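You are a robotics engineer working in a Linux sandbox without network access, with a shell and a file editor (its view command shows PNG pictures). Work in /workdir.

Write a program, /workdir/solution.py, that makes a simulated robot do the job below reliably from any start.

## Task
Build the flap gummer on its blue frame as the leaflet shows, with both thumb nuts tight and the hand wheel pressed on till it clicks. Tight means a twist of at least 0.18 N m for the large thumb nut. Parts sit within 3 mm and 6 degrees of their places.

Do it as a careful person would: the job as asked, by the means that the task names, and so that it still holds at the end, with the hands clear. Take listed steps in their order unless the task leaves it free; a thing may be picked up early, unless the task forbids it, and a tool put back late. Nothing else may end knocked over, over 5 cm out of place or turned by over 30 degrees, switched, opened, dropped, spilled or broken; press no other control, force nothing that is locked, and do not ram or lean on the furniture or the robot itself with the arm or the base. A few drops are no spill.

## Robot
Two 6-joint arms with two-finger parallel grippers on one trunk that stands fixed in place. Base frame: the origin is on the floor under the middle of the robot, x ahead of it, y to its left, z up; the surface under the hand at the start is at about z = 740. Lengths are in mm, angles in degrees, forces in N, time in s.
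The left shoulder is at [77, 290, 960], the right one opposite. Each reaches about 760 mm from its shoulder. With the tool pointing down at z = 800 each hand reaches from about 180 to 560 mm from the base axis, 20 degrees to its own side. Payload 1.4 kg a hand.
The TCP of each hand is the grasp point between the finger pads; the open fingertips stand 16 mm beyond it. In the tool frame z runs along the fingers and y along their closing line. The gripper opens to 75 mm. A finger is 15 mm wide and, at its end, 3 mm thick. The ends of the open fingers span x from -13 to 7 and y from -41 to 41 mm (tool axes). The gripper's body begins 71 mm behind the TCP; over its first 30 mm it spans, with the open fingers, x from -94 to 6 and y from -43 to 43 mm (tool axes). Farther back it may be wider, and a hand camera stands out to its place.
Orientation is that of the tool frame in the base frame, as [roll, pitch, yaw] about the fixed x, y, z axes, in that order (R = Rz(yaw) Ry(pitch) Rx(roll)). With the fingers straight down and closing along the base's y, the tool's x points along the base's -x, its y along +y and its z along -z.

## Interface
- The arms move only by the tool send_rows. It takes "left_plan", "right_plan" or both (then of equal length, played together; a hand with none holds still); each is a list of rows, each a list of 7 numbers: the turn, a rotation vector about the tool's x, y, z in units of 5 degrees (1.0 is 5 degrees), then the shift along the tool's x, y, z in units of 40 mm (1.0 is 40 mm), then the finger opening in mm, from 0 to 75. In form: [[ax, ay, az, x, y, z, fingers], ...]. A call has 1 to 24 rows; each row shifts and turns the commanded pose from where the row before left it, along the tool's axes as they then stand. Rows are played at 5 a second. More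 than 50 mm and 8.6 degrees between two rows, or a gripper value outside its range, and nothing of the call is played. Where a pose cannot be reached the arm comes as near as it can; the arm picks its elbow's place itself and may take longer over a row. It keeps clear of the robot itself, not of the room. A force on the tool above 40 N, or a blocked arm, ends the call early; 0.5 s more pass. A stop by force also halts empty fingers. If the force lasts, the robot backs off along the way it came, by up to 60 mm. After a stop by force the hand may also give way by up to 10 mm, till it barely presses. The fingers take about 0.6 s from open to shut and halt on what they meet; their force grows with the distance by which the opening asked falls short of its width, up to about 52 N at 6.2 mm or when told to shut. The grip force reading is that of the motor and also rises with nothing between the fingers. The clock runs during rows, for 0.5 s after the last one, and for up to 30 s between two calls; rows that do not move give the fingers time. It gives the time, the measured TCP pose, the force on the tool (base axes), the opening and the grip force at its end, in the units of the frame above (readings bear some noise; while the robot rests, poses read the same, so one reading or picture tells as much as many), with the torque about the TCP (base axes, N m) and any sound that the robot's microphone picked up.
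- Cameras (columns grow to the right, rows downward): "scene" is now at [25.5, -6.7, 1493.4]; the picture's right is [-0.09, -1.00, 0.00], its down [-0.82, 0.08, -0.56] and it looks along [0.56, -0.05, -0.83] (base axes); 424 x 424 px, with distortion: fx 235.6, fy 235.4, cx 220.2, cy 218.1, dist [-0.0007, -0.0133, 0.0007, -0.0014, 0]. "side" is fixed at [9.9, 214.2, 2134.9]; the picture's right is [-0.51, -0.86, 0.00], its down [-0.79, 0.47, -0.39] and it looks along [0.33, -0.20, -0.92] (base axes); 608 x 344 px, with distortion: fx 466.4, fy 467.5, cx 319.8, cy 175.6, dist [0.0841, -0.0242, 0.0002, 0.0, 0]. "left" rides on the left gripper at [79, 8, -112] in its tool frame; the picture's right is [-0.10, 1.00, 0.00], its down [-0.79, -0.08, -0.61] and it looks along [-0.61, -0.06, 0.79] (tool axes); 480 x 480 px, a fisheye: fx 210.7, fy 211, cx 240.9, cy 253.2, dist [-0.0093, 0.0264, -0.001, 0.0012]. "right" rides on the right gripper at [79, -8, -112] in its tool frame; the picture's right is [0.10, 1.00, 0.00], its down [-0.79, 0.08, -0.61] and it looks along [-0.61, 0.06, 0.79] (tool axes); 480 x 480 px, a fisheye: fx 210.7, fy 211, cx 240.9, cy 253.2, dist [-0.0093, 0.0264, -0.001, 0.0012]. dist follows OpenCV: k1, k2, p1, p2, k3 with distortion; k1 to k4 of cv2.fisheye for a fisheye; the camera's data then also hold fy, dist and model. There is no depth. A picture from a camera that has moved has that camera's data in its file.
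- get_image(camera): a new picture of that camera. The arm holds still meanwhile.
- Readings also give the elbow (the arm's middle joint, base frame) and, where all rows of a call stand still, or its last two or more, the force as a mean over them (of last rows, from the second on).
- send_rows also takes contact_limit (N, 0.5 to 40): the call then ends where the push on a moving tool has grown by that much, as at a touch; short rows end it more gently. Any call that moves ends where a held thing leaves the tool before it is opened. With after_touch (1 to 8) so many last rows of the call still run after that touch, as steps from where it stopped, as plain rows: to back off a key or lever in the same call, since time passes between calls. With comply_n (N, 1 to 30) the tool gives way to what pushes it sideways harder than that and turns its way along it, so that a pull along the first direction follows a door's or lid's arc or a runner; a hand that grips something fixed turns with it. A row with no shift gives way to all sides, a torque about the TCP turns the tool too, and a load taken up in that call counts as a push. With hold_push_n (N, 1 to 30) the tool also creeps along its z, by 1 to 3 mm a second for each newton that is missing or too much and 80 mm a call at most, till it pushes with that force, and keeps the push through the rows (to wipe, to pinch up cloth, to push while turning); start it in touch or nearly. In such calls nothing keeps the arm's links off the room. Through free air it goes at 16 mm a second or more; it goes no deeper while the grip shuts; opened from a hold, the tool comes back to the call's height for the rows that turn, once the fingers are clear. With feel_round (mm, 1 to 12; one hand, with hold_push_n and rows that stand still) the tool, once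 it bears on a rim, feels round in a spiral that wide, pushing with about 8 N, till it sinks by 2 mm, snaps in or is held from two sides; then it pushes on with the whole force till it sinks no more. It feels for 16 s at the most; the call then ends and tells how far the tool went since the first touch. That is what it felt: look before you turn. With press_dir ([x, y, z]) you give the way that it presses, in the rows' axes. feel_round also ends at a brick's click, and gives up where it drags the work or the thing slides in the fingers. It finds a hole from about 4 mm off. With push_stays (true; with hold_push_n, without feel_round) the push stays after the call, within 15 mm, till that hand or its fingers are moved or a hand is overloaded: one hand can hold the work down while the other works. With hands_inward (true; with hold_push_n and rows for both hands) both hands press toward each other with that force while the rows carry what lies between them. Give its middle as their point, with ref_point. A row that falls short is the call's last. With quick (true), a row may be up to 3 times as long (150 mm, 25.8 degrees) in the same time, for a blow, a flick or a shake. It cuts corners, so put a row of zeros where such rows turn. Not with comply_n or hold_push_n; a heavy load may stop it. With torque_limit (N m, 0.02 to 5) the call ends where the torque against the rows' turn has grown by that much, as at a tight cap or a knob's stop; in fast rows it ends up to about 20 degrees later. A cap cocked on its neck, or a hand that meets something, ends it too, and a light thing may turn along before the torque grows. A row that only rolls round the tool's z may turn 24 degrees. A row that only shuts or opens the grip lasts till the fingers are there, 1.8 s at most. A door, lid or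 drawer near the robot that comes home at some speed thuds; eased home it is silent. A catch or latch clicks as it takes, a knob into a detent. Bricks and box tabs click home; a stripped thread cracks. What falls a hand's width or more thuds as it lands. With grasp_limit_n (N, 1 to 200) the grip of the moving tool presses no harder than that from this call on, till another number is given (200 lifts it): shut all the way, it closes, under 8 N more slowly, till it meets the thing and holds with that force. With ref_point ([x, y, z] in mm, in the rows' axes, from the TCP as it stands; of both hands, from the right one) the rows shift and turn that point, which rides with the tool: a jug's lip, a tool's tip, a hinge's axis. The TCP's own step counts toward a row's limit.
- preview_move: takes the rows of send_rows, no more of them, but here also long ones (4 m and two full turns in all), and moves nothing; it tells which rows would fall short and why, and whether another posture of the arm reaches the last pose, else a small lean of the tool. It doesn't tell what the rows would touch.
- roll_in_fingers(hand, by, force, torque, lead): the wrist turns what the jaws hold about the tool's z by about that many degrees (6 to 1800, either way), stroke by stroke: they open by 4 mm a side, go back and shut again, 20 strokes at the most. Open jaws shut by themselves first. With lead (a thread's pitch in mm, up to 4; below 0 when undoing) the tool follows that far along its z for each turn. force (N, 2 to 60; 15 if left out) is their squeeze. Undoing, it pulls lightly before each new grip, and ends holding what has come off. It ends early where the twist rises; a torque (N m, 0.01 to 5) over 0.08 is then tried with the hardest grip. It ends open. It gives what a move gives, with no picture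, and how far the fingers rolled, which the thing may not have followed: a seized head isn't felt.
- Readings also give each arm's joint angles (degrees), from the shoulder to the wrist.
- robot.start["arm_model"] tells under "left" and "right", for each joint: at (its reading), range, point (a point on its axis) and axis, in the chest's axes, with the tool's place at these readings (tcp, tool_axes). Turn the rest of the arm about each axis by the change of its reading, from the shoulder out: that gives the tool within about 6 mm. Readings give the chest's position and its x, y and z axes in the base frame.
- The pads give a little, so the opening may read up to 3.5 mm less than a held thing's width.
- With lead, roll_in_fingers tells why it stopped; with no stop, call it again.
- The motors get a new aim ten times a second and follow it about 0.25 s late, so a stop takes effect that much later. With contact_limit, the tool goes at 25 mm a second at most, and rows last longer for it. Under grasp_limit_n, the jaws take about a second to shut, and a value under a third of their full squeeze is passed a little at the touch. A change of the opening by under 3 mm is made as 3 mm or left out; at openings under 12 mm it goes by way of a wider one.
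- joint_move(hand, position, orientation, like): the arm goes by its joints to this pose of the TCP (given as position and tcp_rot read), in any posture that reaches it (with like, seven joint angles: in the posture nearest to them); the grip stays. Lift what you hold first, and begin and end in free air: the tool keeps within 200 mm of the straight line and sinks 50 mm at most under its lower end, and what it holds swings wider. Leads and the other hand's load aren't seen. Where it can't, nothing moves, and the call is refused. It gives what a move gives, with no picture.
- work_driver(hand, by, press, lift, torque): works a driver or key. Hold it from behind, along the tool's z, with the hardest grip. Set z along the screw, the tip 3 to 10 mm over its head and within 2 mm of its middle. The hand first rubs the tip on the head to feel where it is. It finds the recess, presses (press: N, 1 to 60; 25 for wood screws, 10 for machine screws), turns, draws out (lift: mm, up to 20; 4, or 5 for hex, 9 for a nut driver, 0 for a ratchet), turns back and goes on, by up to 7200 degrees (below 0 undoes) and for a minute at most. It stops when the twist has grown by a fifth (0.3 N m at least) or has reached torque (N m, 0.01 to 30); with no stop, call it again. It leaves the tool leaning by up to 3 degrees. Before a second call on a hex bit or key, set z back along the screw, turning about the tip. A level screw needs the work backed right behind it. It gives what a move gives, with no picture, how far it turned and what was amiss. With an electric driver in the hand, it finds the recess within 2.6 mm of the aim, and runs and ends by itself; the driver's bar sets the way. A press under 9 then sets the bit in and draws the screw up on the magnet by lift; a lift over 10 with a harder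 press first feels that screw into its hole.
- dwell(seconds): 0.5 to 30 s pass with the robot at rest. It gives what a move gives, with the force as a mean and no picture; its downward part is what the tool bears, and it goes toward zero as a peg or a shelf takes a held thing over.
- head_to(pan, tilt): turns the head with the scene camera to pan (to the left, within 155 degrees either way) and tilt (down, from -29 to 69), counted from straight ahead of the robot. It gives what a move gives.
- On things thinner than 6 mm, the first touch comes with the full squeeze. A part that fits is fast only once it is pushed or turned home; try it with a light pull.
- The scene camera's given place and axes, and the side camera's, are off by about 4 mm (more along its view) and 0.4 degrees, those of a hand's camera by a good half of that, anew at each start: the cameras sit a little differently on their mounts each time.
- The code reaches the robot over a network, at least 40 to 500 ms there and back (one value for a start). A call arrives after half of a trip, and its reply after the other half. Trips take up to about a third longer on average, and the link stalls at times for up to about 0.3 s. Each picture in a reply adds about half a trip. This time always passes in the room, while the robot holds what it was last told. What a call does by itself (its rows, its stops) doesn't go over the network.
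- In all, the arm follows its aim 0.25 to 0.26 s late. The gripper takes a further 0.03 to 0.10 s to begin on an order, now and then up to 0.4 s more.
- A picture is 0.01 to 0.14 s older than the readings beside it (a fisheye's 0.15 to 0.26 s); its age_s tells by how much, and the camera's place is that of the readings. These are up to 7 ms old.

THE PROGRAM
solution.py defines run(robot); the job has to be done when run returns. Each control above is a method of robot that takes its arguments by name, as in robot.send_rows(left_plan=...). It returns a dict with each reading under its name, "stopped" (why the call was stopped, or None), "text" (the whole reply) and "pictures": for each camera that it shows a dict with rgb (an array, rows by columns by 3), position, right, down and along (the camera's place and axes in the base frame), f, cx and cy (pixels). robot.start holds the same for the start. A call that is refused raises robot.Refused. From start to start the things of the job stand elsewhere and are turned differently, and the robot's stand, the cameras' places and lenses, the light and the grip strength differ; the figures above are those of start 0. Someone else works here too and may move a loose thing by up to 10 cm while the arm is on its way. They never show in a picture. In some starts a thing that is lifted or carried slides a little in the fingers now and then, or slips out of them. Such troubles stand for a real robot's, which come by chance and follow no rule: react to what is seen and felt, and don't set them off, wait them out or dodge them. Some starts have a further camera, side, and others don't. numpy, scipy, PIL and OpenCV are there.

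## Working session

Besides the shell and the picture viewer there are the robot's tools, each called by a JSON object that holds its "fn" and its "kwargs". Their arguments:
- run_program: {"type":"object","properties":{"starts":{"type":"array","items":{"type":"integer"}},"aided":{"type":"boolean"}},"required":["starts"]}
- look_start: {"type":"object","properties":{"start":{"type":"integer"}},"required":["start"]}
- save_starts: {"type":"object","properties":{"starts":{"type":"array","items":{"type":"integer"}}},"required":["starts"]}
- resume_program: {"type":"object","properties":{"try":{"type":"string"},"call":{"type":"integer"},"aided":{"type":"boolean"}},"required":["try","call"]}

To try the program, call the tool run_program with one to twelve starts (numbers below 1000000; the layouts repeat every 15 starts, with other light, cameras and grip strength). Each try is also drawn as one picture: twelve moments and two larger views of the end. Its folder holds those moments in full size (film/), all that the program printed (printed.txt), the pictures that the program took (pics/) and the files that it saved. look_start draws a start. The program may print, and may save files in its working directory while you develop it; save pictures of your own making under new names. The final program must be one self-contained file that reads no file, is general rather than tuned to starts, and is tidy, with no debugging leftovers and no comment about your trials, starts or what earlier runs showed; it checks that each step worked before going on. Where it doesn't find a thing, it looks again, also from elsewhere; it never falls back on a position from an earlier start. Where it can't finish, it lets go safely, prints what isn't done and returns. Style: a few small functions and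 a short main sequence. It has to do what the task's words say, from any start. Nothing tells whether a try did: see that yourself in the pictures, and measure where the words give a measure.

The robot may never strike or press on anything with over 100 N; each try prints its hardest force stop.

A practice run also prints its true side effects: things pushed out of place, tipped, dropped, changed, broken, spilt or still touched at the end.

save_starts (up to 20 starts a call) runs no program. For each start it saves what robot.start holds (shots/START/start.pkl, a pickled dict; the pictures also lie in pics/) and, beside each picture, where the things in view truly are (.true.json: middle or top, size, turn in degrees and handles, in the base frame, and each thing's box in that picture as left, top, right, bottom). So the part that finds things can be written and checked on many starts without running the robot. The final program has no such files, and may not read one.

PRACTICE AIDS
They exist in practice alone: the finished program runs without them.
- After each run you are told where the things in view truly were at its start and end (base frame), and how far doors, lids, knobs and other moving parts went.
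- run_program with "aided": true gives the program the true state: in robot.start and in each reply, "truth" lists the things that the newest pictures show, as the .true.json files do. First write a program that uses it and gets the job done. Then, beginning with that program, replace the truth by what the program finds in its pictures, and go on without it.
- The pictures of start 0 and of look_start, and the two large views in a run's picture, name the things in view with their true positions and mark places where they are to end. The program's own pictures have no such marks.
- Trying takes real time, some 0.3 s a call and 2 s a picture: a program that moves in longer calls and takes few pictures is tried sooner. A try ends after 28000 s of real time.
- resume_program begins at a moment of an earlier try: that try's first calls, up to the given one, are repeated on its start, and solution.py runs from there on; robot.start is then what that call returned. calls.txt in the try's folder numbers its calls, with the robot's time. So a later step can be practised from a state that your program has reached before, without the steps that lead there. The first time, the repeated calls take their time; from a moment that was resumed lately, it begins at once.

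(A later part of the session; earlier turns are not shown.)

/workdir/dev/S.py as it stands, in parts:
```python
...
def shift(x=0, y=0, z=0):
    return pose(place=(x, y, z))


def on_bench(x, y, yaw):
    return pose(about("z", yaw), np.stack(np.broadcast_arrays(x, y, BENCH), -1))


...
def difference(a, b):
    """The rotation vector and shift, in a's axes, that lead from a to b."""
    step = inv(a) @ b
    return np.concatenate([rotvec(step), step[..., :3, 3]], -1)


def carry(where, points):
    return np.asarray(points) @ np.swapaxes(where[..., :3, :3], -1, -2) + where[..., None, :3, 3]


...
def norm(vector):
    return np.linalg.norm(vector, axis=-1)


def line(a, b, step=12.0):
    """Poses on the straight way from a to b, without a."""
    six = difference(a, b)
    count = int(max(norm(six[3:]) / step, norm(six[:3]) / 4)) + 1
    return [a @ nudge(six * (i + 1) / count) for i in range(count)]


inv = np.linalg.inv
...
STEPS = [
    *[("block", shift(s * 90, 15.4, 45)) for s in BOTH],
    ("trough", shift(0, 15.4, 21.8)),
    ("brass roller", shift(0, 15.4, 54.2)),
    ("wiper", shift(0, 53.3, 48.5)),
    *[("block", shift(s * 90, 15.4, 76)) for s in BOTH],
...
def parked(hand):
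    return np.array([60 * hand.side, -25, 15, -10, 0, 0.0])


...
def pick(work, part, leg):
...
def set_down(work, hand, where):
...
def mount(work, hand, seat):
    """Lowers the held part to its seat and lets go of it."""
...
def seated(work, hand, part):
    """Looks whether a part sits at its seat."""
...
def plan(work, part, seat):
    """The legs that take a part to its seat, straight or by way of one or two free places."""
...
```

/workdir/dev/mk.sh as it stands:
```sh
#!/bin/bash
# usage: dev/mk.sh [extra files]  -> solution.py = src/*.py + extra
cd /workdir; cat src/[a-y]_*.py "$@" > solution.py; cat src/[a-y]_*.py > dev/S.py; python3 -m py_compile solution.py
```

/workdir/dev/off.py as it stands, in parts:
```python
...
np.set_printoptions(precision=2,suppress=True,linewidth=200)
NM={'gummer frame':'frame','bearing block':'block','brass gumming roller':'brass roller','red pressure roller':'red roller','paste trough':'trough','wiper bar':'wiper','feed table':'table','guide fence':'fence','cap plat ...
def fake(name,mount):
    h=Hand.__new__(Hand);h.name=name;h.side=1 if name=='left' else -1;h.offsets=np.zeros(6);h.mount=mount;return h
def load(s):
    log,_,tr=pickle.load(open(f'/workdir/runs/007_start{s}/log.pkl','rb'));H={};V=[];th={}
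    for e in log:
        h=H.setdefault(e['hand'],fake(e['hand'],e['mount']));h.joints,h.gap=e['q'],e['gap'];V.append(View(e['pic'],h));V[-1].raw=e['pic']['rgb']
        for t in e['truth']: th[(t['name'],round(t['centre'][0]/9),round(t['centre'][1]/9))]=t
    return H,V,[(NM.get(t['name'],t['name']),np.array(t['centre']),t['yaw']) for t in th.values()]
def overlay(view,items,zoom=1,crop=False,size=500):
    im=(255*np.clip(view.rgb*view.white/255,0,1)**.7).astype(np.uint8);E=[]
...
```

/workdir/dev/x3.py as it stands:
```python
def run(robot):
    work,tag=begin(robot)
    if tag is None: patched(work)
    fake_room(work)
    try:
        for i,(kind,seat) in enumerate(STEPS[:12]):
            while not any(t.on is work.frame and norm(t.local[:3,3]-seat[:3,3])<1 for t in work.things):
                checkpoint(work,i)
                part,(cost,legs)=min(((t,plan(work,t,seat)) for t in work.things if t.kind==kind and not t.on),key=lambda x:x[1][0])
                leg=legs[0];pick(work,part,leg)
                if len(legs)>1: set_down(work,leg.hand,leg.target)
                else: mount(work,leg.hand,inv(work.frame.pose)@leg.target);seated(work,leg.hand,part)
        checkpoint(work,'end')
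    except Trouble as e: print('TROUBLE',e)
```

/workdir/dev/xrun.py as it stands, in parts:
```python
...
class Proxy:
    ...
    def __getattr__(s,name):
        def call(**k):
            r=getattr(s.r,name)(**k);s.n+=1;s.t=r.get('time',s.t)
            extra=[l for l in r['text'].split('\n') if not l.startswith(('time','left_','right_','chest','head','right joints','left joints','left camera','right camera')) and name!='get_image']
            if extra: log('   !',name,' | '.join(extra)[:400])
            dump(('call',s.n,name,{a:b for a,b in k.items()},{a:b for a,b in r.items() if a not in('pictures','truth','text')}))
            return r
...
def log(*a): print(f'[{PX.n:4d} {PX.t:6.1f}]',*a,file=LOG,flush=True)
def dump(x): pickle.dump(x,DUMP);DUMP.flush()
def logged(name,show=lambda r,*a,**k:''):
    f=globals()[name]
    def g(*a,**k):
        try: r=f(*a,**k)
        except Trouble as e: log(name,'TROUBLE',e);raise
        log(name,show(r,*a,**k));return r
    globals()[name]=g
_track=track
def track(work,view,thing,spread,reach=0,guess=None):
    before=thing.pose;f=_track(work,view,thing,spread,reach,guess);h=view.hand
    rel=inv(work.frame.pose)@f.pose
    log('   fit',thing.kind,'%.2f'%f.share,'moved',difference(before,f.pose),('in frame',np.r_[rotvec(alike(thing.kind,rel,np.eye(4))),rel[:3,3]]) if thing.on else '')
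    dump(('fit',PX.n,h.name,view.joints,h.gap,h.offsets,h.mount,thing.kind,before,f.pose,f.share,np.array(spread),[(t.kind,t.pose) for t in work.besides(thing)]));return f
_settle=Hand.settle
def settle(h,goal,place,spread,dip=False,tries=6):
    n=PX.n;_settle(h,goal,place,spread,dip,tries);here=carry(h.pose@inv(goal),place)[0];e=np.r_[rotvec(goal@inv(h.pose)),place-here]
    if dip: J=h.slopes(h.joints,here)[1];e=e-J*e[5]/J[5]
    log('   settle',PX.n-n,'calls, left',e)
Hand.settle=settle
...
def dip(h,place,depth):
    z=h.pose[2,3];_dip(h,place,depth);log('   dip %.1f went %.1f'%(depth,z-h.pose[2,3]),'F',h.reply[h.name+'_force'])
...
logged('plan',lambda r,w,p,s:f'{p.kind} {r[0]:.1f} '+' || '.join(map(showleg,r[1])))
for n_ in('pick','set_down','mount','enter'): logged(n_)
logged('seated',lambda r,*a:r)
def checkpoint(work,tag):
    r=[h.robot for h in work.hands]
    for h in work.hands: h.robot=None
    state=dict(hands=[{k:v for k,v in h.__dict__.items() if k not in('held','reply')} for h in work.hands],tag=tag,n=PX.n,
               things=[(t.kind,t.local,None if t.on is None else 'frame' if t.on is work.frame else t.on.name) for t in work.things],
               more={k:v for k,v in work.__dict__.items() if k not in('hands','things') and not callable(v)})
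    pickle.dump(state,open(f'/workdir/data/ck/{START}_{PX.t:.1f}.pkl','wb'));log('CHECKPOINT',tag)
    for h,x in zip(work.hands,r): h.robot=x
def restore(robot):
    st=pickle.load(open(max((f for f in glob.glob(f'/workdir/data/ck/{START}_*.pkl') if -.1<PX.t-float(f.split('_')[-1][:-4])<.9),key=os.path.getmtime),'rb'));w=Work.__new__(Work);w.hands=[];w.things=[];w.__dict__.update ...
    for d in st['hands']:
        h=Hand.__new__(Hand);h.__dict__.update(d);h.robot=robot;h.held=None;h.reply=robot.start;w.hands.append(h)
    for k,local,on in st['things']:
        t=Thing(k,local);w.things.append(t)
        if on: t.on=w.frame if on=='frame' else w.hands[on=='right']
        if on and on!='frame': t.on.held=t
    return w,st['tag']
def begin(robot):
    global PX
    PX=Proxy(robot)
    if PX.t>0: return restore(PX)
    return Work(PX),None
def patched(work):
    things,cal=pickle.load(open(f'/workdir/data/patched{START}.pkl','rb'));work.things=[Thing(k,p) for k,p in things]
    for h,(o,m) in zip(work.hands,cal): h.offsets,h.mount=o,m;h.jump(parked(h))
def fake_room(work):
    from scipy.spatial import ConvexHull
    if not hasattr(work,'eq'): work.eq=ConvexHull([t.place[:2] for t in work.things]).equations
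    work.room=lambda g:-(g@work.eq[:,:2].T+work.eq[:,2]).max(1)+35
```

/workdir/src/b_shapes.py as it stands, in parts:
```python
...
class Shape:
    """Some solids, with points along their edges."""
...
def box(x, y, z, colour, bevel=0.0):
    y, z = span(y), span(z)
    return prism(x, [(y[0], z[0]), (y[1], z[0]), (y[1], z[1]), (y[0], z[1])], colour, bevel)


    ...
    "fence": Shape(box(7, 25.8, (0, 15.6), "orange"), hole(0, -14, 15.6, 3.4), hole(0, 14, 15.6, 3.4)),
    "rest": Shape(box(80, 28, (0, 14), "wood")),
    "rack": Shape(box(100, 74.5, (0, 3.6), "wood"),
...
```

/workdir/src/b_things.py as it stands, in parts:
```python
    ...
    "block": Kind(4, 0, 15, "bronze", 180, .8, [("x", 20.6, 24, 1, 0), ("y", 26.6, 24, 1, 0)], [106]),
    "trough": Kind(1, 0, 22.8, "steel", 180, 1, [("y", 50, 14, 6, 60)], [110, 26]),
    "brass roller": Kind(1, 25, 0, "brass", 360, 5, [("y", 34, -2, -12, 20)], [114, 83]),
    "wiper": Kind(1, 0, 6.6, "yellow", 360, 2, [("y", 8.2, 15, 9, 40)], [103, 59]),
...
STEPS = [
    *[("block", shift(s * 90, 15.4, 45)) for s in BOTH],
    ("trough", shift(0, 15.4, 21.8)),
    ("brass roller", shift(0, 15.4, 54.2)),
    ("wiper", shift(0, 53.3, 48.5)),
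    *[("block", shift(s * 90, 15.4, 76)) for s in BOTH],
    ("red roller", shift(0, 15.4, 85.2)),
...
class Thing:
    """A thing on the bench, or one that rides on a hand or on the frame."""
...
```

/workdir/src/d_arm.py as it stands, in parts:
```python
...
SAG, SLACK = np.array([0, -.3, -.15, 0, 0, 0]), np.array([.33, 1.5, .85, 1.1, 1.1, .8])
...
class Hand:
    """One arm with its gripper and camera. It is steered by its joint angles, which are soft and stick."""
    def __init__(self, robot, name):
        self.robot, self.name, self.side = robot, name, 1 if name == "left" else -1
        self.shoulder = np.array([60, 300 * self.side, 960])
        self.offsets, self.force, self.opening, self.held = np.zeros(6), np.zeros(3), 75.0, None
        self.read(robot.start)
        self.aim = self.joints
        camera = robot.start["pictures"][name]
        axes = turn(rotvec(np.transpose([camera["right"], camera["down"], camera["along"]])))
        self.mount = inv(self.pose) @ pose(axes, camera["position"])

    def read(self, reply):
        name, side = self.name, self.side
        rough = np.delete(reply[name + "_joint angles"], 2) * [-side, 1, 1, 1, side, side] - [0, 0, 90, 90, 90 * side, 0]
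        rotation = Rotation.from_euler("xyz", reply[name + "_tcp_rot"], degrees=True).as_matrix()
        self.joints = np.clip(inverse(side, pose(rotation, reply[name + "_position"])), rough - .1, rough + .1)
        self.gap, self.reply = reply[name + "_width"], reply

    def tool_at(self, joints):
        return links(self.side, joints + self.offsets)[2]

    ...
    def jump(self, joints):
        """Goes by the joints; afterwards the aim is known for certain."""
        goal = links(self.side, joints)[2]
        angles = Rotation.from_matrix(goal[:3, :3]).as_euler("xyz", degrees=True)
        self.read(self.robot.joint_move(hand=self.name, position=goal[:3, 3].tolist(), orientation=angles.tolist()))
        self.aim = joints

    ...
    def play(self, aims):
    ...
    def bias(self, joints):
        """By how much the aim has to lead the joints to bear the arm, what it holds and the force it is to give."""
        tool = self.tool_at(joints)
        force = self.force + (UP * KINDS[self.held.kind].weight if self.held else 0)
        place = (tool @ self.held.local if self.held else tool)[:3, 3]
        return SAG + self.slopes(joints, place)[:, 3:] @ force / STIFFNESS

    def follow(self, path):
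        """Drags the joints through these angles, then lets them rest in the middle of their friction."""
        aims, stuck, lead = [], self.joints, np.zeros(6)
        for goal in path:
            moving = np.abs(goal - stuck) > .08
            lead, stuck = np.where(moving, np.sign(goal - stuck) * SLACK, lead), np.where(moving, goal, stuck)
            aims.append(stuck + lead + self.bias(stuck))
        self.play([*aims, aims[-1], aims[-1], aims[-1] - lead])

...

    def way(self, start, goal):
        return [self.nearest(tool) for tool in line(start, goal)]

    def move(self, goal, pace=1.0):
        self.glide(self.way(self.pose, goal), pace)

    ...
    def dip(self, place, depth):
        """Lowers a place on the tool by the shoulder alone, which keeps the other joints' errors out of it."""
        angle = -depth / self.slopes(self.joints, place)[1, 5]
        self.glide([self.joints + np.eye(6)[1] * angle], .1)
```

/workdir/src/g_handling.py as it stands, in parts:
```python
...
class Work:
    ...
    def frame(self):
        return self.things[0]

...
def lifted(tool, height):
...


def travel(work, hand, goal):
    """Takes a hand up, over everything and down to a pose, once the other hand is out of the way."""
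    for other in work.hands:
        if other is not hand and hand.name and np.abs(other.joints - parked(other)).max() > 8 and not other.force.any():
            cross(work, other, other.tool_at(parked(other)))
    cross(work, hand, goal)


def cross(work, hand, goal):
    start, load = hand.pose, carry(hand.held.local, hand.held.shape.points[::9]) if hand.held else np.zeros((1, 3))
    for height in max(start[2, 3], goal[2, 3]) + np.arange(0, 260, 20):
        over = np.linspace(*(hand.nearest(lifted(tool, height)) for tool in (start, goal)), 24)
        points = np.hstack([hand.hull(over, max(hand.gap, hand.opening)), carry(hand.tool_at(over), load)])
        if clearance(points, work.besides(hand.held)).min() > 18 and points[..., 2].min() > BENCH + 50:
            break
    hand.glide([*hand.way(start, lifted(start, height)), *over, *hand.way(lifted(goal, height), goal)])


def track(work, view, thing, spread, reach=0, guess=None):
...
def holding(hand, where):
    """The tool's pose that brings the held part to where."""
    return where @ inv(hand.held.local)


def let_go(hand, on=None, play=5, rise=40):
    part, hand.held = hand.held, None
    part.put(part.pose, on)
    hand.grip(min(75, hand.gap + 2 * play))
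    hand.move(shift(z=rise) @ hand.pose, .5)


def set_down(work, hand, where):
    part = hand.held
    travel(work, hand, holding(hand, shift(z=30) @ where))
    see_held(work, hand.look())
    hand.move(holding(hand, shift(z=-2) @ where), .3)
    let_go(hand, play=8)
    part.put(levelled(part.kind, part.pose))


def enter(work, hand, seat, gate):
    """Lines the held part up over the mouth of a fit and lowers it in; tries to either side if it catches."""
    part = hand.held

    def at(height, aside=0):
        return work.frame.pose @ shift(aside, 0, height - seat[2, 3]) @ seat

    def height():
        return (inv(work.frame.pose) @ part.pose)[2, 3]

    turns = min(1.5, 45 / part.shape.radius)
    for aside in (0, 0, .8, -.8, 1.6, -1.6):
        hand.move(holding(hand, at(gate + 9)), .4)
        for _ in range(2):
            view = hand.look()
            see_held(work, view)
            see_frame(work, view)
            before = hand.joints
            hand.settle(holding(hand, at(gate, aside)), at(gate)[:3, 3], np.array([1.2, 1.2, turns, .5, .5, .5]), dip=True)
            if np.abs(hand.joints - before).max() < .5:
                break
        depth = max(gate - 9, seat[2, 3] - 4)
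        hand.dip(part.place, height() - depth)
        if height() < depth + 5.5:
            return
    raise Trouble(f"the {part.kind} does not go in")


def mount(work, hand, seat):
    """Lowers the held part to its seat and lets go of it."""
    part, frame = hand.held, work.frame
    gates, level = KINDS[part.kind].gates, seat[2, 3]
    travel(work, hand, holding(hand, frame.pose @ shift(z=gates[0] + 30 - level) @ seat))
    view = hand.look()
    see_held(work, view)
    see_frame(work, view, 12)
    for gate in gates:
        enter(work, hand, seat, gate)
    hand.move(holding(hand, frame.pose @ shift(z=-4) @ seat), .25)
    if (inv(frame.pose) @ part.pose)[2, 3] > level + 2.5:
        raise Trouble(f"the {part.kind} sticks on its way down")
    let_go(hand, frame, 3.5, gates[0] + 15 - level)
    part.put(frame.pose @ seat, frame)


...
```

```bash
cd /workdir && python3 - <<'E'
import re
s=open('src/d_arm.py').read()
s=s.replace('''        self.offsets, self.force, self.opening, self.held = np.zeros(6), np.zeros(3), 75.0, None
''','''        self.offsets, self.sag, self.slack = np.zeros(6), SAG, SLACK
        self.force, self.opening, self.held = np.zeros(3), 75.0, None
''')
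s=s.replace("return SAG + self.slopes","return self.sag + self.slopes")
a=s.index("    def follow(");b=s.index("    def way(")
s=s[:a]+'''    def follow(self, path, free=True):
        """Drags the joints through these angles, then lets them rest in the middle of their friction. In free air,
        what they fall short by corrects the idea of that friction."""
        aims, start, stuck, way = [], self.joints, self.joints, np.zeros(6)
        for goal in path:
            moving = np.abs(goal - stuck) > .08
            way, stuck = np.where(moving, np.sign(goal - stuck), way), np.where(moving, goal, stuck)
            aims.append(stuck + way * self.slack + self.bias(stuck))
        self.play([*aims, aims[-1], aims[-1], aims[-1] - way * self.slack])
        if free:
            short = np.clip(way * (stuck - self.joints), -.8, .8)
            short = np.where(np.abs(self.joints - start) < .1, np.maximum(short, .3 * SLACK * np.abs(way)), short)
            self.slack = np.clip(self.slack + .4 * short, .7 * SLACK, 1.8 * SLACK)
            self.sag = np.clip(self.sag + .3 * short * way, SAG - SLACK, SAG + SLACK)

    def glide(self, path, pace=1.0, free=True):
        """Follows a path of joint angles with a soft start and stop; pace 1 is about 170 mm a second."""
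        path = np.vstack([self.joints, *path])
        tools = self.tool_at(path)
        steps = difference(tools[:-1], tools[1:])
        gone = np.cumsum([0, *np.maximum(norm(steps[:, :3]) / 6.5, norm(steps[:, 3:]) / 34) + 1e-6]) / pace
        count = int(gone[-1] + min(4, 1 + 2 * gone[-1]))
        speeds = np.minimum(np.minimum(np.arange(count), np.arange(count)[::-1]) + .7, 3.5)
        times = np.cumsum(speeds) / speeds.sum() * gone[-1]
        self.follow(np.transpose([np.interp(times, gone, angles) for angles in path.T]), free)

'''+s[b:]
s=s.replace('''    def move(self, goal, pace=1.0):
        self.glide(self.way(self.pose, goal), pace)''','''    def move(self, goal, pace=1.0, free=True):
        self.glide(self.way(self.pose, goal), pace, free)''')
s=s.replace("self.glide([self.joints + np.eye(6)[1] * angle], .1)","self.glide([self.joints + np.eye(6)[1] * angle], .1, False)")
open('src/d_arm.py','w').write(s)

s=open('src/b_shapes.py').read()
s=s.replace('''    "rest": Shape''','''    "mount": Shape(box((-60, 175), 435, (0, 160), "black"), step=20),
    "rest": Shape''')
open('src/b_shapes.py','w').write(s)

s=open('src/b_things.py').read()
s=s.replace('[110, 26]','[110, 78, 26]').replace('[114, 83]','[114, 81]').replace('shift(s * 90, 15.4, 45)','shift(s * 90, 15.4, 45.5)').replace('15.4, 54.2','15.4, 54.7').replace('15.4, 76)','15.4, 76.5)').replace('85.2','85.7')
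open('src/b_things.py','w').write(s)

s=open('src/g_handling.py').read()
s=s.replace("hand.name and ","")
s=s.replace('''*hand.way(lifted(goal, height), goal)])
''','''*hand.way(lifted(goal, height), goal)])
    hand.jump(hand.aim)
''')
s=s.replace('''        hand.move(holding(hand, at(gate + 9)), .4)
''','''        lower(hand, holding(hand, at(gate + 7)))
''')
s=s.replace('''        depth = max(gate - 9, seat[2, 3] - 4)
        hand.dip(part.place, height() - depth)
        if height() < depth + 5.5:
            return
''','''        hand.dip(part.place, height() - gate + 10)
        if height() < max(gate - 4, seat[2, 3] + 2.2):
            return
''')
s=s.replace('''def enter(''','''def lower(hand, goal, free=True):
    """Goes to a pose in short stages, each of which makes up for the error of the one before."""
    for stage in line(hand.pose, goal, 24):
        hand.move(stage, .3, free)


def enter(''')
s=s.replace("hand.move(holding(hand, frame.pose @ shift(z=-4) @ seat), .25)","lower(hand, holding(hand, frame.pose @ shift(z=-4) @ seat), False)")
s=s.replace("hand.move(holding(hand, shift(z=-2) @ where), .3)","hand.move(holding(hand, shift(z=-2) @ where), .3, False)")
s=s.replace("    hand.move(shift(z=rise) @ hand.pose, .5)","    hand.move(shift(z=rise) @ hand.pose, .5, False)")
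open('src/g_handling.py','w').write(s)

s=open('dev/xrun.py').read()
s=s.replace("            dump(('call'","            if r.get('truth') and name=='get_image': s.truth=r['truth']\n            dump(('call'")
s=s.replace("log('   settle',PX.n-n,'calls, left',e)","log('   settle',PX.n-n,'calls, left',e,'sag',h.sag,'slack',h.slack)")
s=s.replace("if thing.on else '')\n","if thing.on else '',true_rel(thing.kind,f.pose) if thing.on else '')\n")
s=s.replace("_track=track\n","""NM={'gummer frame':'frame','bearing block':'block','brass gumming roller':'brass roller','red pressure roller':'red roller','paste trough':'trough','wiper bar':'wiper','feed table':'table','guide fence':'fence','cap plate':'cap','rubber buffer':'buffer','large thumb nut':'nut','hand wheel':'wheel'}
def true_rel(kind,where):
    T=getattr(PX,'truth',None)
    if not isinstance(T,list): return ''
    F=[t for t in T if NM.get(t['name'])=='frame'];c=[t for t in T if NM.get(t['name'])==kind and norm(t['centre']-where[:3,3])<50]
    if not F or not c: return ''
    t=min(c,key=lambda t:norm(t['centre']-where[:3,3]));p=carry(inv(on_bench(*F[0]['centre'][:2],F[0]['yaw'])@shift(0,-.85)),t['centre'])[0]
    return f"TRUE {p[:2]} foot {t['foot_top_z'][0]-740:.0f} tilt {t['tilt']}"
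_track=track
""")
s=s.replace("work.things=[Thing(k,p) for k,p in things]\n","work.things=[Thing(k,p) for k,p in things]+[Thing('mount',on_bench(0,0,0))]\n")
s=s.replace("        if on: t.on","        if on: t.on").replace("h=Hand.__new__(Hand);h.__dict__.update(d)","h=Hand.__new__(Hand);h.sag,h.slack=SAG,SLACK;h.__dict__.update(d)")
s=s.replace("for n_ in('pick'","logged('lower',lambda r,h,g,*a:f'off {difference(g,h.pose)}')\nfor n_ in('pick'")
open('dev/xrun.py','w').write(s)
E
cat > /tmp/a.py <<'E'
from off import *
for s in (15,16,17,19,20,24,29):
    things,cal=pickle.load(open(f'/workdir/data/patched{s}.pkl','rb'));F=things[0][1]
    st=carry(F,[[-90,35.4,0],[90,35.4,0],[0,-37,0],[130,15,0]])[:,:2]
    print(s,F[:2,3].round(),round(np.degrees(np.arctan2(F[1,0],F[0,0]))),[norm(st-[60,y]).round() for y in(300,-300)],[k for k,_ in things if k in('nut','buffer','wheel')])
E
dev/mk.sh dev/xrun.py dev/x3.py; ./py /tmp/a.py
```

```text
15 [573.  45.] -84 [array([562., 654., 543., 664.]), array([694., 616., 586., 584.])] ['buffer', 'buffer', 'nut', 'nut', 'wheel']
16 [582. -42.] 86 [array([645., 552., 656., 557.]), array([510., 604., 614., 645.])] ['buffer', 'buffer', 'nut', 'wheel', 'nut']
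17 [ 525. -236.] 159 [array([806., 652., 693., 607.]), array([537., 374., 488., 352.])] ['buffer', 'buffer', 'nut', 'nut', 'wheel']
19 [ 522. -139.] -72 [array([580., 734., 621., 761.]), array([533., 531., 452., 519.])] ['buffer', 'buffer', 'nut', 'wheel', 'nut']
20 [564. -67.] -176 [array([716., 583., 600., 541.]), array([630., 458., 570., 430.])] ['buffer', 'buffer', 'nut', 'nut', 'wheel']
24 [423. 392.] -46 [array([373., 453., 342., 463.]), array([846., 792., 746., 765.])] ['buffer', 'buffer', 'nut', 'nut', 'wheel']
29 [ 477. -140.] -83 [array([561., 700., 585., 723.]), array([509., 469., 411., 449.])] ['buffer', 'buffer', 'nut', 'wheel', 'nut']
```

```bash
cd /workdir && cat > dev/x3.py <<'E'
def run(robot):
    work,tag=begin(robot)
    if tag is None: patched(work)
    fake_room(work)
    try:
        for i,(kind,seat) in enumerate(STEPS[:12]):
            while not any(t.on is work.frame and norm(t.local[:3,3]-seat[:3,3])<2 for t in work.things):
                checkpoint(work,i)
                part,(cost,legs)=min(((t,plan(work,t,seat)) for t in work.things if t.kind==kind and not t.on),key=lambda x:x[1][0])
                if not legs: print('no plan',kind);break
                leg=legs[0];pick(work,part,leg)
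                if len(legs)>1: set_down(work,leg.hand,leg.target)
                else: mount(work,leg.hand,inv(work.frame.pose)@leg.target);seated(work,leg.hand,part)
        checkpoint(work,'end')
    except Trouble as e: print('TROUBLE',e)
E
dev/mk.sh dev/xrun.py dev/x3.py
```

```text
(no output)
```

{"fn": "run_program", "kwargs": {"starts": [24,29,19], "aided": true}}

```text
start 24: the program ran to its end; ended at 60 s after 32 calls; force stops 0; side effects: gummer bearing0 is still touched; picture: runs/014_start24/film.png
truly, at the start (base frame, mm): gummer frame middle [423.0, 399.0, 809.0], turned -45.0 degrees; bearing block middle [255.0, 387.0, 756.0], turned -144.0 degrees; bearing block middle [550.0, 494.0, 756.0], turned -164.0 degrees; bearing block middle [280.0, 260.0, 756.0], turned 89.0 degrees; bearing block middle [491.0, 544.0, 756.0], turned -136.0 degrees; brass gumming roller middle [263.0, 629.0, 766.0], turned -112.0 degrees; red pressure roller middle [286.0, 706.0, 766.0], turned -112.0 degrees; paste trough middle [153.0, 540.0, 751.0], turned -56.0 degrees; wiper bar middle [37.0, 510.0, 751.0], turned 133.0 degrees; feed table middle [792.0, 302.0, 757.0], turned -48.0 degrees; guide fence middle [552.0, 338.0, 748.0], turned 129.0 degrees; cap plate middle [400.0, 245.0, 744.0], turned 179.0 degrees; rubber buffer middle [476.0, 56.0, 745.0], turned -151.0 degrees; guide fence middle [688.0, 77.0, 748.0], turned -90.0 degrees; cap plate middle [625.0, 171.0, 744.0], turned 63.0 degrees; large thumb nut middle [565.0, -4.0, 746.0], turned -171.0 degrees
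truly, at the end (base frame, mm): gummer frame middle [423.0, 399.0, 809.0], turned -45.0 degrees; bearing block middle [261.0, 383.0, 751.0], turned -138.0 degrees; bearing block middle [550.0, 494.0, 756.0], turned -164.0 degrees; bearing block middle [280.0, 260.0, 756.0], turned 89.0 degrees; bearing block middle [369.0, 472.0, 802.0], turned 134.0 degrees; brass gumming roller middle [263.0, 629.0, 766.0], turned -112.0 degrees; red pressure roller middle [286.0, 706.0, 766.0], turned -112.0 degrees; paste trough middle [153.0, 540.0, 751.0], turned -56.0 degrees; wiper bar middle [37.0, 510.0, 751.0], turned 133.0 degrees; feed table middle [792.0, 302.0, 757.0], turned -48.0 degrees; guide fence middle [552.0, 338.0, 748.0], turned 129.0 degrees; cap plate middle [400.0, 245.0, 744.0], turned 179.0 degrees; guide fence middle [688.0, 77.0, 748.0], turned -90.0 degrees; cap plate middle [625.0, 171.0, 744.0], turned 63.0 degrees; large thumb nut middle [565.0, -4.0, 746.0], turned -171.0 degrees; large thumb nut middle [557.0, 207.0, 746.0], turned 158.0 degrees
TROUBLE the fingers did not get the block

start 29: the program ran to its end; ended at 55 s after 30 calls; force stops 0; side effects: gummer bearing1 is still touched; picture: runs/014_start29/film.png
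truly, at the start (base frame, mm): gummer frame middle [494.0, -136.0, 809.0], turned -82.0 degrees; bearing block middle [633.0, -40.0, 756.0], turned 70.0 degrees; bearing block middle [296.0, -274.0, 756.0], turned 29.0 degrees; bearing block middle [664.0, -247.0, 756.0], turned -98.0 degrees; bearing block middle [345.0, -196.0, 756.0], turned 25.0 degrees; brass gumming roller middle [499.0, 188.0, 766.0], turned 172.0 degrees; red pressure roller middle [579.0, 184.0, 766.0], turned 172.0 degrees; paste trough middle [402.0, 72.0, 751.0], turned -87.0 degrees; wiper bar middle [305.0, 149.0, 751.0], turned -97.0 degrees; feed table middle [514.0, -362.0, 757.0], turned -86.0 degrees; guide fence middle [304.0, -99.0, 748.0], turned 9.0 degrees; cap plate middle [412.0, -320.0, 744.0], turned -5.0 degrees; rubber buffer middle [512.0, -608.0, 745.0], turned -94.0 degrees; guide fence middle [537.0, -486.0, 748.0], turned 99.0 degrees; cap plate middle [624.0, -383.0, 744.0], turned -159.0 degrees; rubber buffer middle [640.0, -540.0, 745.0], turned -45.0 degrees
truly, at the end (base frame, mm): gummer frame middle [494.0, -136.0, 809.0], turned -82.0 degrees; bearing block middle [633.0, -40.0, 756.0], turned 70.0 degrees; bearing block middle [299.0, -277.0, 750.0], turned -114.0 degrees; bearing block middle [664.0, -247.0, 756.0], turned -98.0 degrees; bearing block middle [496.0, -45.0, 802.0], turned 98.0 degrees; brass gumming roller middle [499.0, 188.0, 766.0], turned 172.0 degrees; red pressure roller middle [579.0, 184.0, 766.0], turned 172.0 degrees; paste trough middle [402.0, 72.0, 751.0], turned -87.0 degrees; wiper bar middle [305.0, 149.0, 751.0], turned -97.0 degrees; feed table middle [514.0, -362.0, 757.0], turned -86.0 degrees; guide fence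 middle [304.0, -99.0, 748.0], turned 9.0 degrees; cap plate middle [412.0, -320.0, 744.0], turned -5.0 degrees; rubber buffer middle [512.0, -608.0, 745.0], turned -94.0 degrees; guide fence middle [537.0, -486.0, 748.0], turned 99.0 degrees; cap plate middle [624.0, -383.0, 744.0], turned -159.0 degrees; rubber buffer middle [640.0, -540.0, 745.0], turned -45.0 degrees
TROUBLE the fingers did not get the block

start 19: the program ran to its end; ended at 22 s after 11 calls; force stops 0; side effects: none; picture: runs/014_start19/film.png
truly, at the start (base frame, mm): gummer frame middle [538.0, -131.0, 809.0], turned -70.0 degrees; bearing block middle [357.0, -68.0, 756.0], turned -26.0 degrees; bearing block middle [320.0, -253.0, 756.0], turned 88.0 degrees; bearing block middle [371.0, -236.0, 756.0], turned -145.0 degrees; bearing block middle [377.0, -129.0, 756.0], turned 140.0 degrees; brass gumming roller middle [481.0, 129.0, 766.0], turned 170.0 degrees; red pressure roller middle [561.0, 123.0, 766.0], turned 170.0 degrees; paste trough middle [758.0, 140.0, 751.0], turned 56.0 degrees; wiper bar middle [364.0, 232.0, 751.0], turned 101.0 degrees; feed table middle [567.0, -422.0, 757.0], turned -117.0 degrees; guide fence middle [561.0, -302.0, 748.0], turned -119.0 degrees; cap plate middle [528.0, -579.0, 744.0], turned 1.0 degrees; rubber buffer middle [356.0, 44.0, 745.0], turned 12.0 degrees; guide fence middle [361.0, -584.0, 748.0], turned -176.0 degrees; cap plate middle [292.0, -524.0, 744.0], turned 149.0 degrees; rubber buffer middle [629.0, -282.0, 745.0], turned 18.0 degrees
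truly, at the end (base frame, mm): gummer frame middle [538.0, -131.0, 809.0], turned -70.0 degrees; bearing block middle [351.0, -71.0, 753.0], turned -18.0 degrees; bearing block middle [320.0, -253.0, 756.0], turned 88.0 degrees; bearing block middle [371.0, -236.0, 756.0], turned -145.0 degrees; bearing block middle [377.0, -129.0, 756.0], turned 140.0 degrees; brass gumming roller middle [481.0, 129.0, 766.0], turned 170.0 degrees; red pressure roller middle [561.0, 123.0, 766.0], turned 170.0 degrees; paste trough middle [758.0, 140.0, 751.0], turned 56.0 degrees; wiper bar middle [364.0, 232.0, 751.0], turned 101.0 degrees; feed table middle [567.0, -422.0, 757.0], turned -117.0 degrees; guide fence middle [561.0, -302.0, 748.0], turned -119.0 degrees; cap plate middle [528.0, -579.0, 744.0], turned 1.0 degrees; rubber buffer middle [356.0, 44.0, 745.0], turned 12.0 degrees; guide fence middle [361.0, -584.0, 748.0], turned -176.0 degrees; cap plate middle [292.0, -524.0, 744.0], turned 149.0 degrees; rubber buffer middle [629.0, -282.0, 745.0], turned 18.0 degrees
TROUBLE the right arm was stopped: stopped in row 6 (right hand): the held thing left the tool; the commanded pose is now the measured one
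```

```bash
cd /workdir && for s in 24 29 19; do grep -v 'plan ' runs/014_start$s/log.txt | tail -22 | cut -c1-220; echo; done
```

```text
[   9   16.4]    settle 2 calls, left [ 0.   1.4  0.  -0.5  0.2  0.2] sag [-0.  -0.1 -0.3  0.  -0.1  0. ] slack [0.4 1.8 0.7 1.1 1.2 0.8]
[  10   17.9]    grip 0 -> 20.3 54.0 z 774.2 F [2.6, 1.2, 0.7]
[  11   20.1] pick 
[  14   26.5]    fit block 0.72 moved [ 1.4  0.3 -0.3 -0.1  1.5  1.6] ('in frame', array([  0.9,   0.3,  -0. , -90.4,  15.6, 135.9])) TRUE [-94.8  22.1] foot 135 tilt 0
[  14   26.5]    fit frame 0.55 moved [ 0.2  0.6  0.   2.  -8.3  1.5]  
[  15   29.2] lower off [ 0.2 -0.4 -0.  -1.9 -0.1  0.4]
[  16   29.2]    fit block 0.73 moved [ 0.1  0.1 -0.  -0.  -0.   0.1] ('in frame', array([  0.4,  -0.1,   0. , -89.8,  17.5, 112.7])) TRUE [-89.8  15.7] foot 114 tilt 0
[  16   29.2]    fit frame 0.56 moved [-0.2  0.2 -0.  -0.  -0.8  0.1]  
[  17   31.0]    settle 1 calls, left [ 0.6 -0.1 -0.1 -0.4 -0.5  0. ] sag [-0.1 -0.3 -0.4  0.1  0.  -0. ] slack [0.5 1.9 0.9 1.1 1.3 0.9]
[  18   33.8]    dip 16.5 went 17.3 F [-0.5, -0.2, -0.9]
[  18   33.8] enter 
[  21   40.8] lower off [-0.1 -0.2  0.1 -1.8  0.4 -3.9]
[  22   42.0]    grip 27.3 -> 27.4 0.1 z 819.7 F [-1.2, -1.2, -0.8]
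[  23   44.9] mount 
[  24   44.9]    fit frame 0.56 moved [-0.1 -0.3 -0.3  0.   1.4 -0.7]  
[  24   44.9]    fit block 0.64 moved [ 0.7  0.7 -0.4 -0.5 -0.6 -0.7] ('in frame', array([  0.7,   0.7,  -0.4, -90.5,  14.8,  44.8])) TRUE [-89.8  14.3] foot 46 tilt 0
[  24   44.9] seated True
[  24   44.9] CHECKPOINT 1
[  27   51.4]    fit block 0.79 moved [-0.2 -0.  -0.5  2.7  0.3 -1.9]  
[  31   58.7]    settle 3 calls, left [-0.2  0.1  0.  -0.7 -0.9  0.7] sag [ 0.  -0.5 -0.3  0.1 -0.2  0. ] slack [0.3 1.6 1.  1.5 0.9 0.8]
[  32   60.2]    grip 0 -> 30.9 54.0 z 770.1 F [-0.8, -0.8, -0.6]
[  32   60.2] pick TROUBLE the fingers did not get the block

[  11   22.3]    fit block 0.63 moved [ 1.2 -0.3  0.1 -0.1  1.5 -0. ] ('in frame', array([  1.2,  -0.8,  -0.1, -87.2,  16.3, 135.4])) TRUE [-87.1  13.1] foot 134 tilt 1
[  11   22.3]    fit frame 0.47 moved [-0.1  0.7  0.2 -1.6  1.9  2.7]  
[  12   24.8] lower off [-0.  -0.4  0.  -0.5  1.6 -0.8]
[  13   24.8]    fit block 0.67 moved [-0.1  0.1 -0.3  0.1  0.2 -0.3] ('in frame', array([  0.3,   0.2,  -0.3, -91.5,  16. , 113.7])) TRUE [-92.1  13.8] foot 116 tilt 1
[  13   24.8]    fit frame 0.50 moved [-0.  -0.2 -0.2  2.1  0.4 -0.7]  
[  14   26.5]    settle 1 calls, left [ 0.7 -0.2  1.1  0.3  0.2  0. ] sag [-0.1 -0.1 -0.4  0.1  0.1  0. ] slack [0.4 1.8 0.8 1.2 1.3 0.9]
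[  15   26.5]    fit block 0.67 moved [-0.   0.  -0.2  0.1 -0.4  0.3] ('in frame', array([  0.7,  -0.2,  -1.3, -90.6,  16.4, 115.4])) TRUE [-90.8  15.6] foot 117 tilt 1
[  15   26.5]    fit frame 0.49 moved [ 0.1  0.1 -0.   0.1  0.4  0.4]  
[  17   29.8]    settle 2 calls, left [ 1.1 -0.1  0.2  0.2 -0.2  0. ] sag [-0.1 -0.1 -0.4  0.1  0.1  0. ] slack [0.4 1.8 0.8 1.3 1.3 1. ]
[  18   32.8]    dip 19.2 went 17.6 F [-1.9, -1.4, -1.6]
[  18   32.8] enter 
[  21   40.0] lower off [-0.3 -0.  -0.1 -2.1  1.1 -2.1]
[  22   41.2]    grip 27.4 -> 27.3 0.1 z 820.5 F [0.8, 2.2, -0.4]
[  23   44.1] mount 
[  24   44.1]    fit frame 0.50 moved [-0.  -0.1 -0.  -0.2 -0.1 -0.1]  
[  24   44.1]    fit block 0.56 moved [-0.6  0.7  0.1 -0.8  0.1 -0.4] ('in frame', array([ -0.6,   0.7,   0.1, -90.8,  15.5,  45.1])) TRUE [-89.8  15.5] foot 46 tilt 0
[  24   44.1] seated True
[  24   44.1] CHECKPOINT 1
[  27   49.6]    fit block 0.67 moved [-0.2 -0.  -0.1  0.8  4.8  0.9]  
[  29   53.9]    settle 1 calls, left [-0.1 -0.   0.2  0.1  0.4  0.5] sag [-0.1 -0.3 -0.3 -0.1 -0.   0.1] slack [0.2 1.5 1.  1.5 1.4 0.9]
[  30   55.4]    grip 0 -> 30.9 56.0 z 772.9 F [0.1, 0.1, -0.2]
[  30   55.4] pick TROUBLE the fingers did not get the block

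[   2    3.1] CHECKPOINT 0
[   6   11.8]    fit block 0.78 moved [ 0.1 -0.4  0.8  0.4 -0.9 -0.4]  
[   7   14.7]    settle 0 calls, left [ 0.1 -0.  -0.1 -0.1 -0.9 -0. ] sag [-0.1 -0.2 -0.1 -0.2  0.   0. ] slack [0.3 1.6 0.9 1.3 1.1 0.8]
[   8   16.1]    grip 0 -> 20.4 56.4 z 771.4 F [0.9, 1.2, 0.5]
[   9   18.3] pick 
[  10   21.1]    ! send_rows stopped in row 6 (right hand): the held thing left the tool; the commanded pose is now the measured one
[  11   21.9] mount TROUBLE the right arm was stopped: stopped in row 6 (right hand): the held thing left the tool; the commanded pose is now the measured one
```

```bash
cd /workdir && grep 'plan ' runs/014_start24/log.txt | tail -3 | cut -c1-200; grep 'plan ' runs/014_start29/log.txt | tail -3| cut -c1-200;  ls runs/014_start24/film runs/014_start24/pics | tr '\n' ' '; ./py dev/replay.py 014_start24 left 24 33;./py dev/replay.py 014_start29 right 24 33
```

```text
[  24   44.9] plan block 10.7 left w20.6 tilt10 c0.1 [251.5 381.4]->[491.8 330. ] q[ 22.   9.  58. -71.  -9. -78.] q[  6.  43.  -8. -43.   7.  36.]
[  24   44.9] plan block 11.3 left w20.6 tilt20 c0.4 [547.1 481.1]->[491.8 330. ] q[ 20.  70. -47. -25.  20.  83.] q[  4.  37.   4. -56.  14.  37.]
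[  24   44.9] plan block 17.6 left w20.6 tilt10 c0.1 [272.5 252.7]->[420. 140.] q[ -8.  28.  36. -55.  -1.   5.] q[-12.  45.   4. -47.  -9.  71.] || left w20.6 tilt10 c0.1 [420. 140.]->[491.8 330. ] q
[  24   44.1] plan block 12.8 right w20.6 tilt45 c2.2 [620.1 -46. ]->[ 506.3 -227.6] q[ 32.  72. -45. -63. -34. -42.] q[  10.   25.   35. -109.   -1.   -0.]
[  24   44.1] plan block 10.4 right w20.6 tilt10 c0.1 [ 279.9 -280.3]->[ 506.3 -227.6] q[  3.  10.  56. -76.  -8. -62.] q[ 10.  46. -14. -46.   1.  -0.]
[  24   44.1] plan block 17.9 right w20.6 tilt30 c1.0 [ 648.1 -253.3]->[ 506.3 -227.6] q[  5.  65. -35. -64.   1.   3.] q[ 10.  30.  17. -82.  -0.  -0.]
runs/014_start24/film: 00_0s.png 01_9s.png 02_15s.png 03_20s.png 04_26s.png 05_31s.png 06_31s.png 07_36s.png 08_42s.png 09_51s.png 10_56s.png 11_60s.png  runs/014_start24/pics: 000_left.json 000_left.png 000_right.json 000_right.png 000_scene.json 000_scene.png 000_side.json 000_side.png 007_left.json 007_left.png 018_left.json 018_left.png 020_left.json 020_left.png 031_left.json 031_left.png 035_left.json 035_left.png   25 23 lead [ -9.6  -34.56  55.03 -24.18 -10.8  -91.36] moved [ -9.27 -35.61  54.15 -22.75  -9.73 -90.56] rest [ 0.13 -0.8  -0.06 -0.35  0.23  0.07]
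  26  1 lead  moved [ 0.12 -0.    0.    0.   -0.   -0.02] rest [ 0.02 -0.8  -0.06 -0.35  0.23  0.09]
  28 10 lead [ -0.54  15.35  10.02 -25.27   1.42  -0.93] moved [ -0.29  14.36   9.31 -23.83   1.25  -0.1 ] rest [ 0.13 -0.67 -0.37 -0.18 -1.05  0.02]
  29  4 lead [ 0.02 -0.52 -0.31 -1.89 -2.03  0.02] moved [ 0.03  0.05 -0.07 -0.64 -0.89 -0.1 ] rest [-0.01 -0.57 -0.25  0.07 -0.24  0.12]
  30  4 lead [ 0.02 -0.52 -0.31  1.58 -0.18  0.02] moved [ 0.1  -0.03  0.03 -0.01 -0.   -0.  ] rest [-0.09 -0.5  -0.35  0.32 -0.18  0.02]
  31  4 lead [ 0.02 -0.52 -0.31  1.78 -0.18  0.02] moved [ 0.    0.02 -0.07  0.15 -0.02 -0.02] rest [ 0.02 -0.54 -0.24  0.23 -0.16  0.03]
  32  4 lead [ 0.02 -0.52 -0.31  0.12 -0.18  0.02] moved [ 0.01 -0.03  0.01 -0.07  0.02  0.01] rest [ 0.01 -0.49 -0.32  0.2  -0.2   0.  ]
  25 18 lead [-28.85 -45.74  75.1  -15.49  -3.58 -41.65] moved [-28.46 -46.93  74.23 -13.98  -2.36 -40.83] rest [-0.03 -0.59  0.02 -0.26  0.08  0.14]
  26  1 lead  moved [ 0.05  0.02  0.01 -0.02 -0.01 -0.05] rest [-0.08 -0.61  0.01 -0.24  0.09  0.19]
  28 10 lead [  1.43  14.46   9.2  -23.21  -1.32  -1.96] moved [  1.33  13.26   8.52 -21.73   0.    -1.22] rest [-0.23 -0.39 -0.32 -0.09 -0.03  0.18]
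  29  4 lead [-0.63 -0.3  -0.26 -1.79 -0.02  0.1 ] moved [-0.31 -0.02 -0.03 -0.18  0.    0.05] rest [-0.05 -0.28 -0.23 -0.2  -0.03  0.05]
  30  4 lead [-0.1  -0.3  -0.26 -0.1  -0.02  0.1 ] moved [ 0.1   0.03 -0.04  0.01  0.    0.  ] rest [-0.19 -0.33 -0.23 -0.1  -0.02  0.1 ]
```

View /workdir/runs/014_start29/film.png

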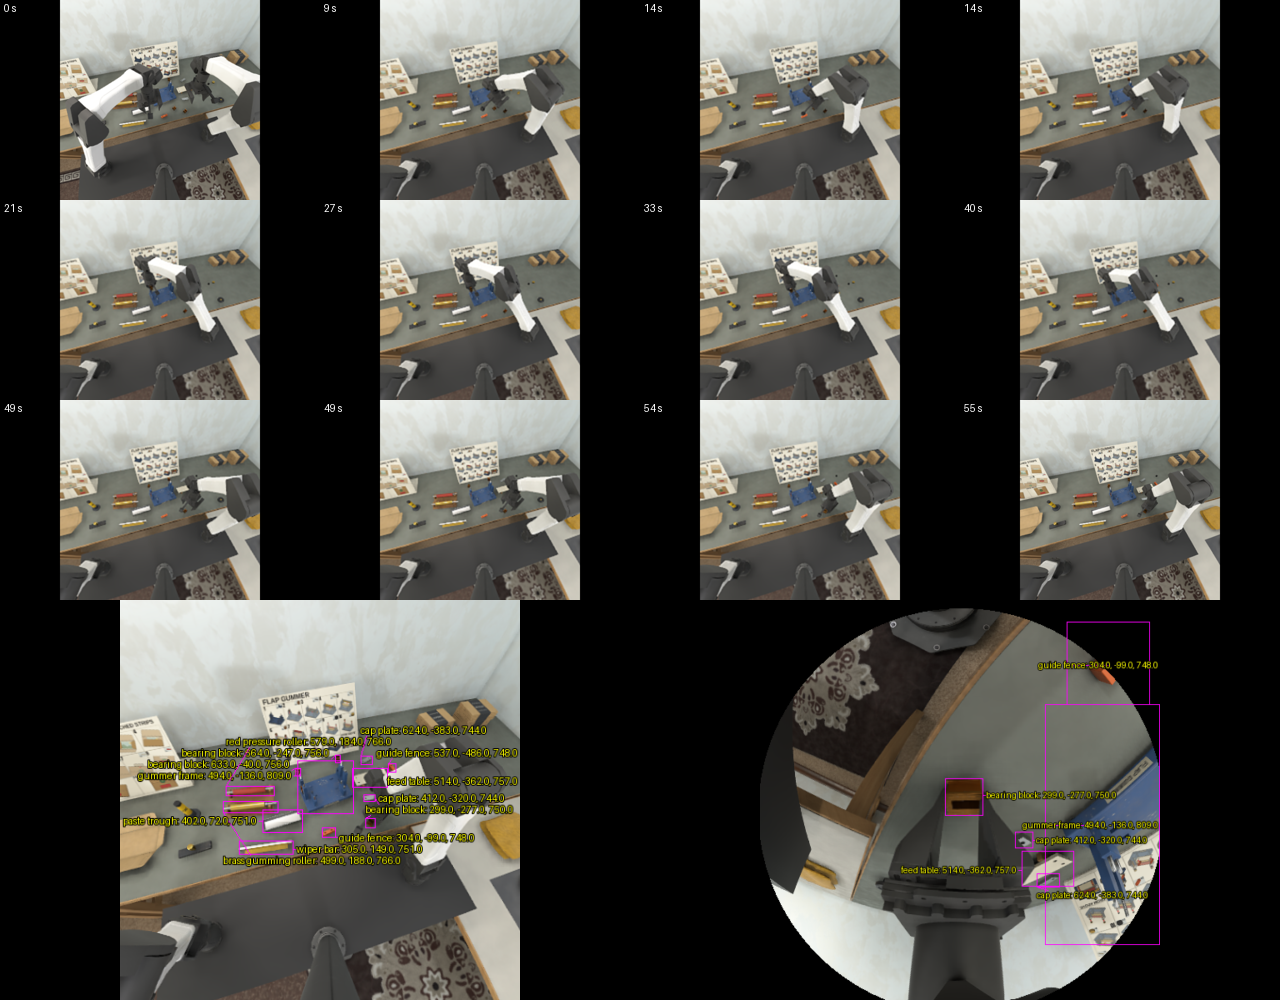

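```bash
cd /workdir && cat > dev/x4.py <<'E'
def run(robot):
    work,tag=begin(robot);h=work.hands[1];q0=np.array([-20,20,10,-70,0,0.]);work.hands[0].jump(parked(work.hands[0]))
    for j in range(6):
        o=[]
        for v in ((2,4) if j<3 else (3,5.5) if j<5 else (4,8)):
            for s in (1,-1):
                e=np.eye(6)[j]*s
                h.play([q0-e*v*2.5]*3);h.play([q0+e*v*(k-1.5) for k in range(5)]);a=(h.aim-h.joints)[j]*s;h.read(robot.dwell(seconds=1));b=(h.aim-h.joints)[j]*s
                o.append(f'{v*5*s}: {a:.2f}->{b:.2f}')
        print(j+1,' | '.join(o))
E
dev/mk.sh dev/xrun.py dev/x4.py
```

```text
(no output)
```

{"fn": "run_program", "kwargs": {"starts": [29], "aided": true}}

```text
start 29: the program ran to its end; ended at 114 s after 73 calls; force stops 0; side effects: none; picture: runs/015_start29/film.png
truly, at the start (base frame, mm): gummer frame middle [494.0, -136.0, 809.0], turned -82.0 degrees; bearing block middle [633.0, -40.0, 756.0], turned 70.0 degrees; bearing block middle [296.0, -274.0, 756.0], turned 29.0 degrees; bearing block middle [664.0, -247.0, 756.0], turned -98.0 degrees; bearing block middle [345.0, -196.0, 756.0], turned 25.0 degrees; brass gumming roller middle [499.0, 188.0, 766.0], turned 172.0 degrees; red pressure roller middle [579.0, 184.0, 766.0], turned 172.0 degrees; paste trough middle [402.0, 72.0, 751.0], turned -87.0 degrees; wiper bar middle [305.0, 149.0, 751.0], turned -97.0 degrees; feed table middle [514.0, -362.0, 757.0], turned -86.0 degrees; guide fence middle [304.0, -99.0, 748.0], turned 9.0 degrees; cap plate middle [412.0, -320.0, 744.0], turned -5.0 degrees; rubber buffer middle [512.0, -608.0, 745.0], turned -94.0 degrees; guide fence middle [537.0, -486.0, 748.0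], turned 99.0 degrees; cap plate middle [624.0, -383.0, 744.0], turned -159.0 degrees; rubber buffer middle [640.0, -540.0, 745.0], turned -45.0 degrees
truly, at the end (base frame, mm): gummer frame middle [494.0, -136.0, 809.0], turned -82.0 degrees; bearing block middle [633.0, -40.0, 756.0], turned 70.0 degrees; bearing block middle [296.0, -274.0, 756.0], turned 29.0 degrees; bearing block middle [664.0, -247.0, 756.0], turned -98.0 degrees; bearing block middle [345.0, -196.0, 756.0], turned 25.0 degrees; brass gumming roller middle [499.0, 188.0, 766.0], turned 172.0 degrees; red pressure roller middle [579.0, 184.0, 766.0], turned 172.0 degrees; paste trough middle [402.0, 72.0, 751.0], turned -87.0 degrees; wiper bar middle [305.0, 149.0, 751.0], turned -97.0 degrees; feed table middle [514.0, -362.0, 757.0], turned -86.0 degrees; guide fence middle [304.0, -99.0, 748.0], turned 9.0 degrees; cap plate middle [412.0, -320.0, 744.0], turned -5.0 degrees; rubber buffer middle [512.0, -608.0, 745.0], turned -94.0 degrees; guide fence middle [537.0, -486.0, 748.0], turned 99.0 degrees; cap plate middle [624.0, -383.0, 744.0], turned -159.0 degrees; rubber buffer middle [640.0, -540.0, 745.0], turned -45.0 degrees
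1 10: 0.20->0.23 | -10: 0.15->0.12 | 20: -0.24->-0.25 | -20: 0.11->0.01
2 10: 1.47->1.51 | -10: 1.88->1.89 | 20: 1.10->1.06 | -20: 1.33->1.25
3 10: 0.51->0.47 | -10: 1.51->1.42 | 20: 0.50->0.50 | -20: 1.07->0.99
4 15: 1.82->1.35 | -15: 1.49->1.29 | 27.5: 2.04->1.28 | -27.5: 2.12->1.11
5 15: 1.81->1.17 | -15: 1.51->0.76 | 27.5: 2.18->1.17 | -27.5: 2.16->1.05
6 20: 1.72->0.97 | -20: 1.55->0.76 | 40: 2.47->0.95 | -40: 2.65->0.89
```

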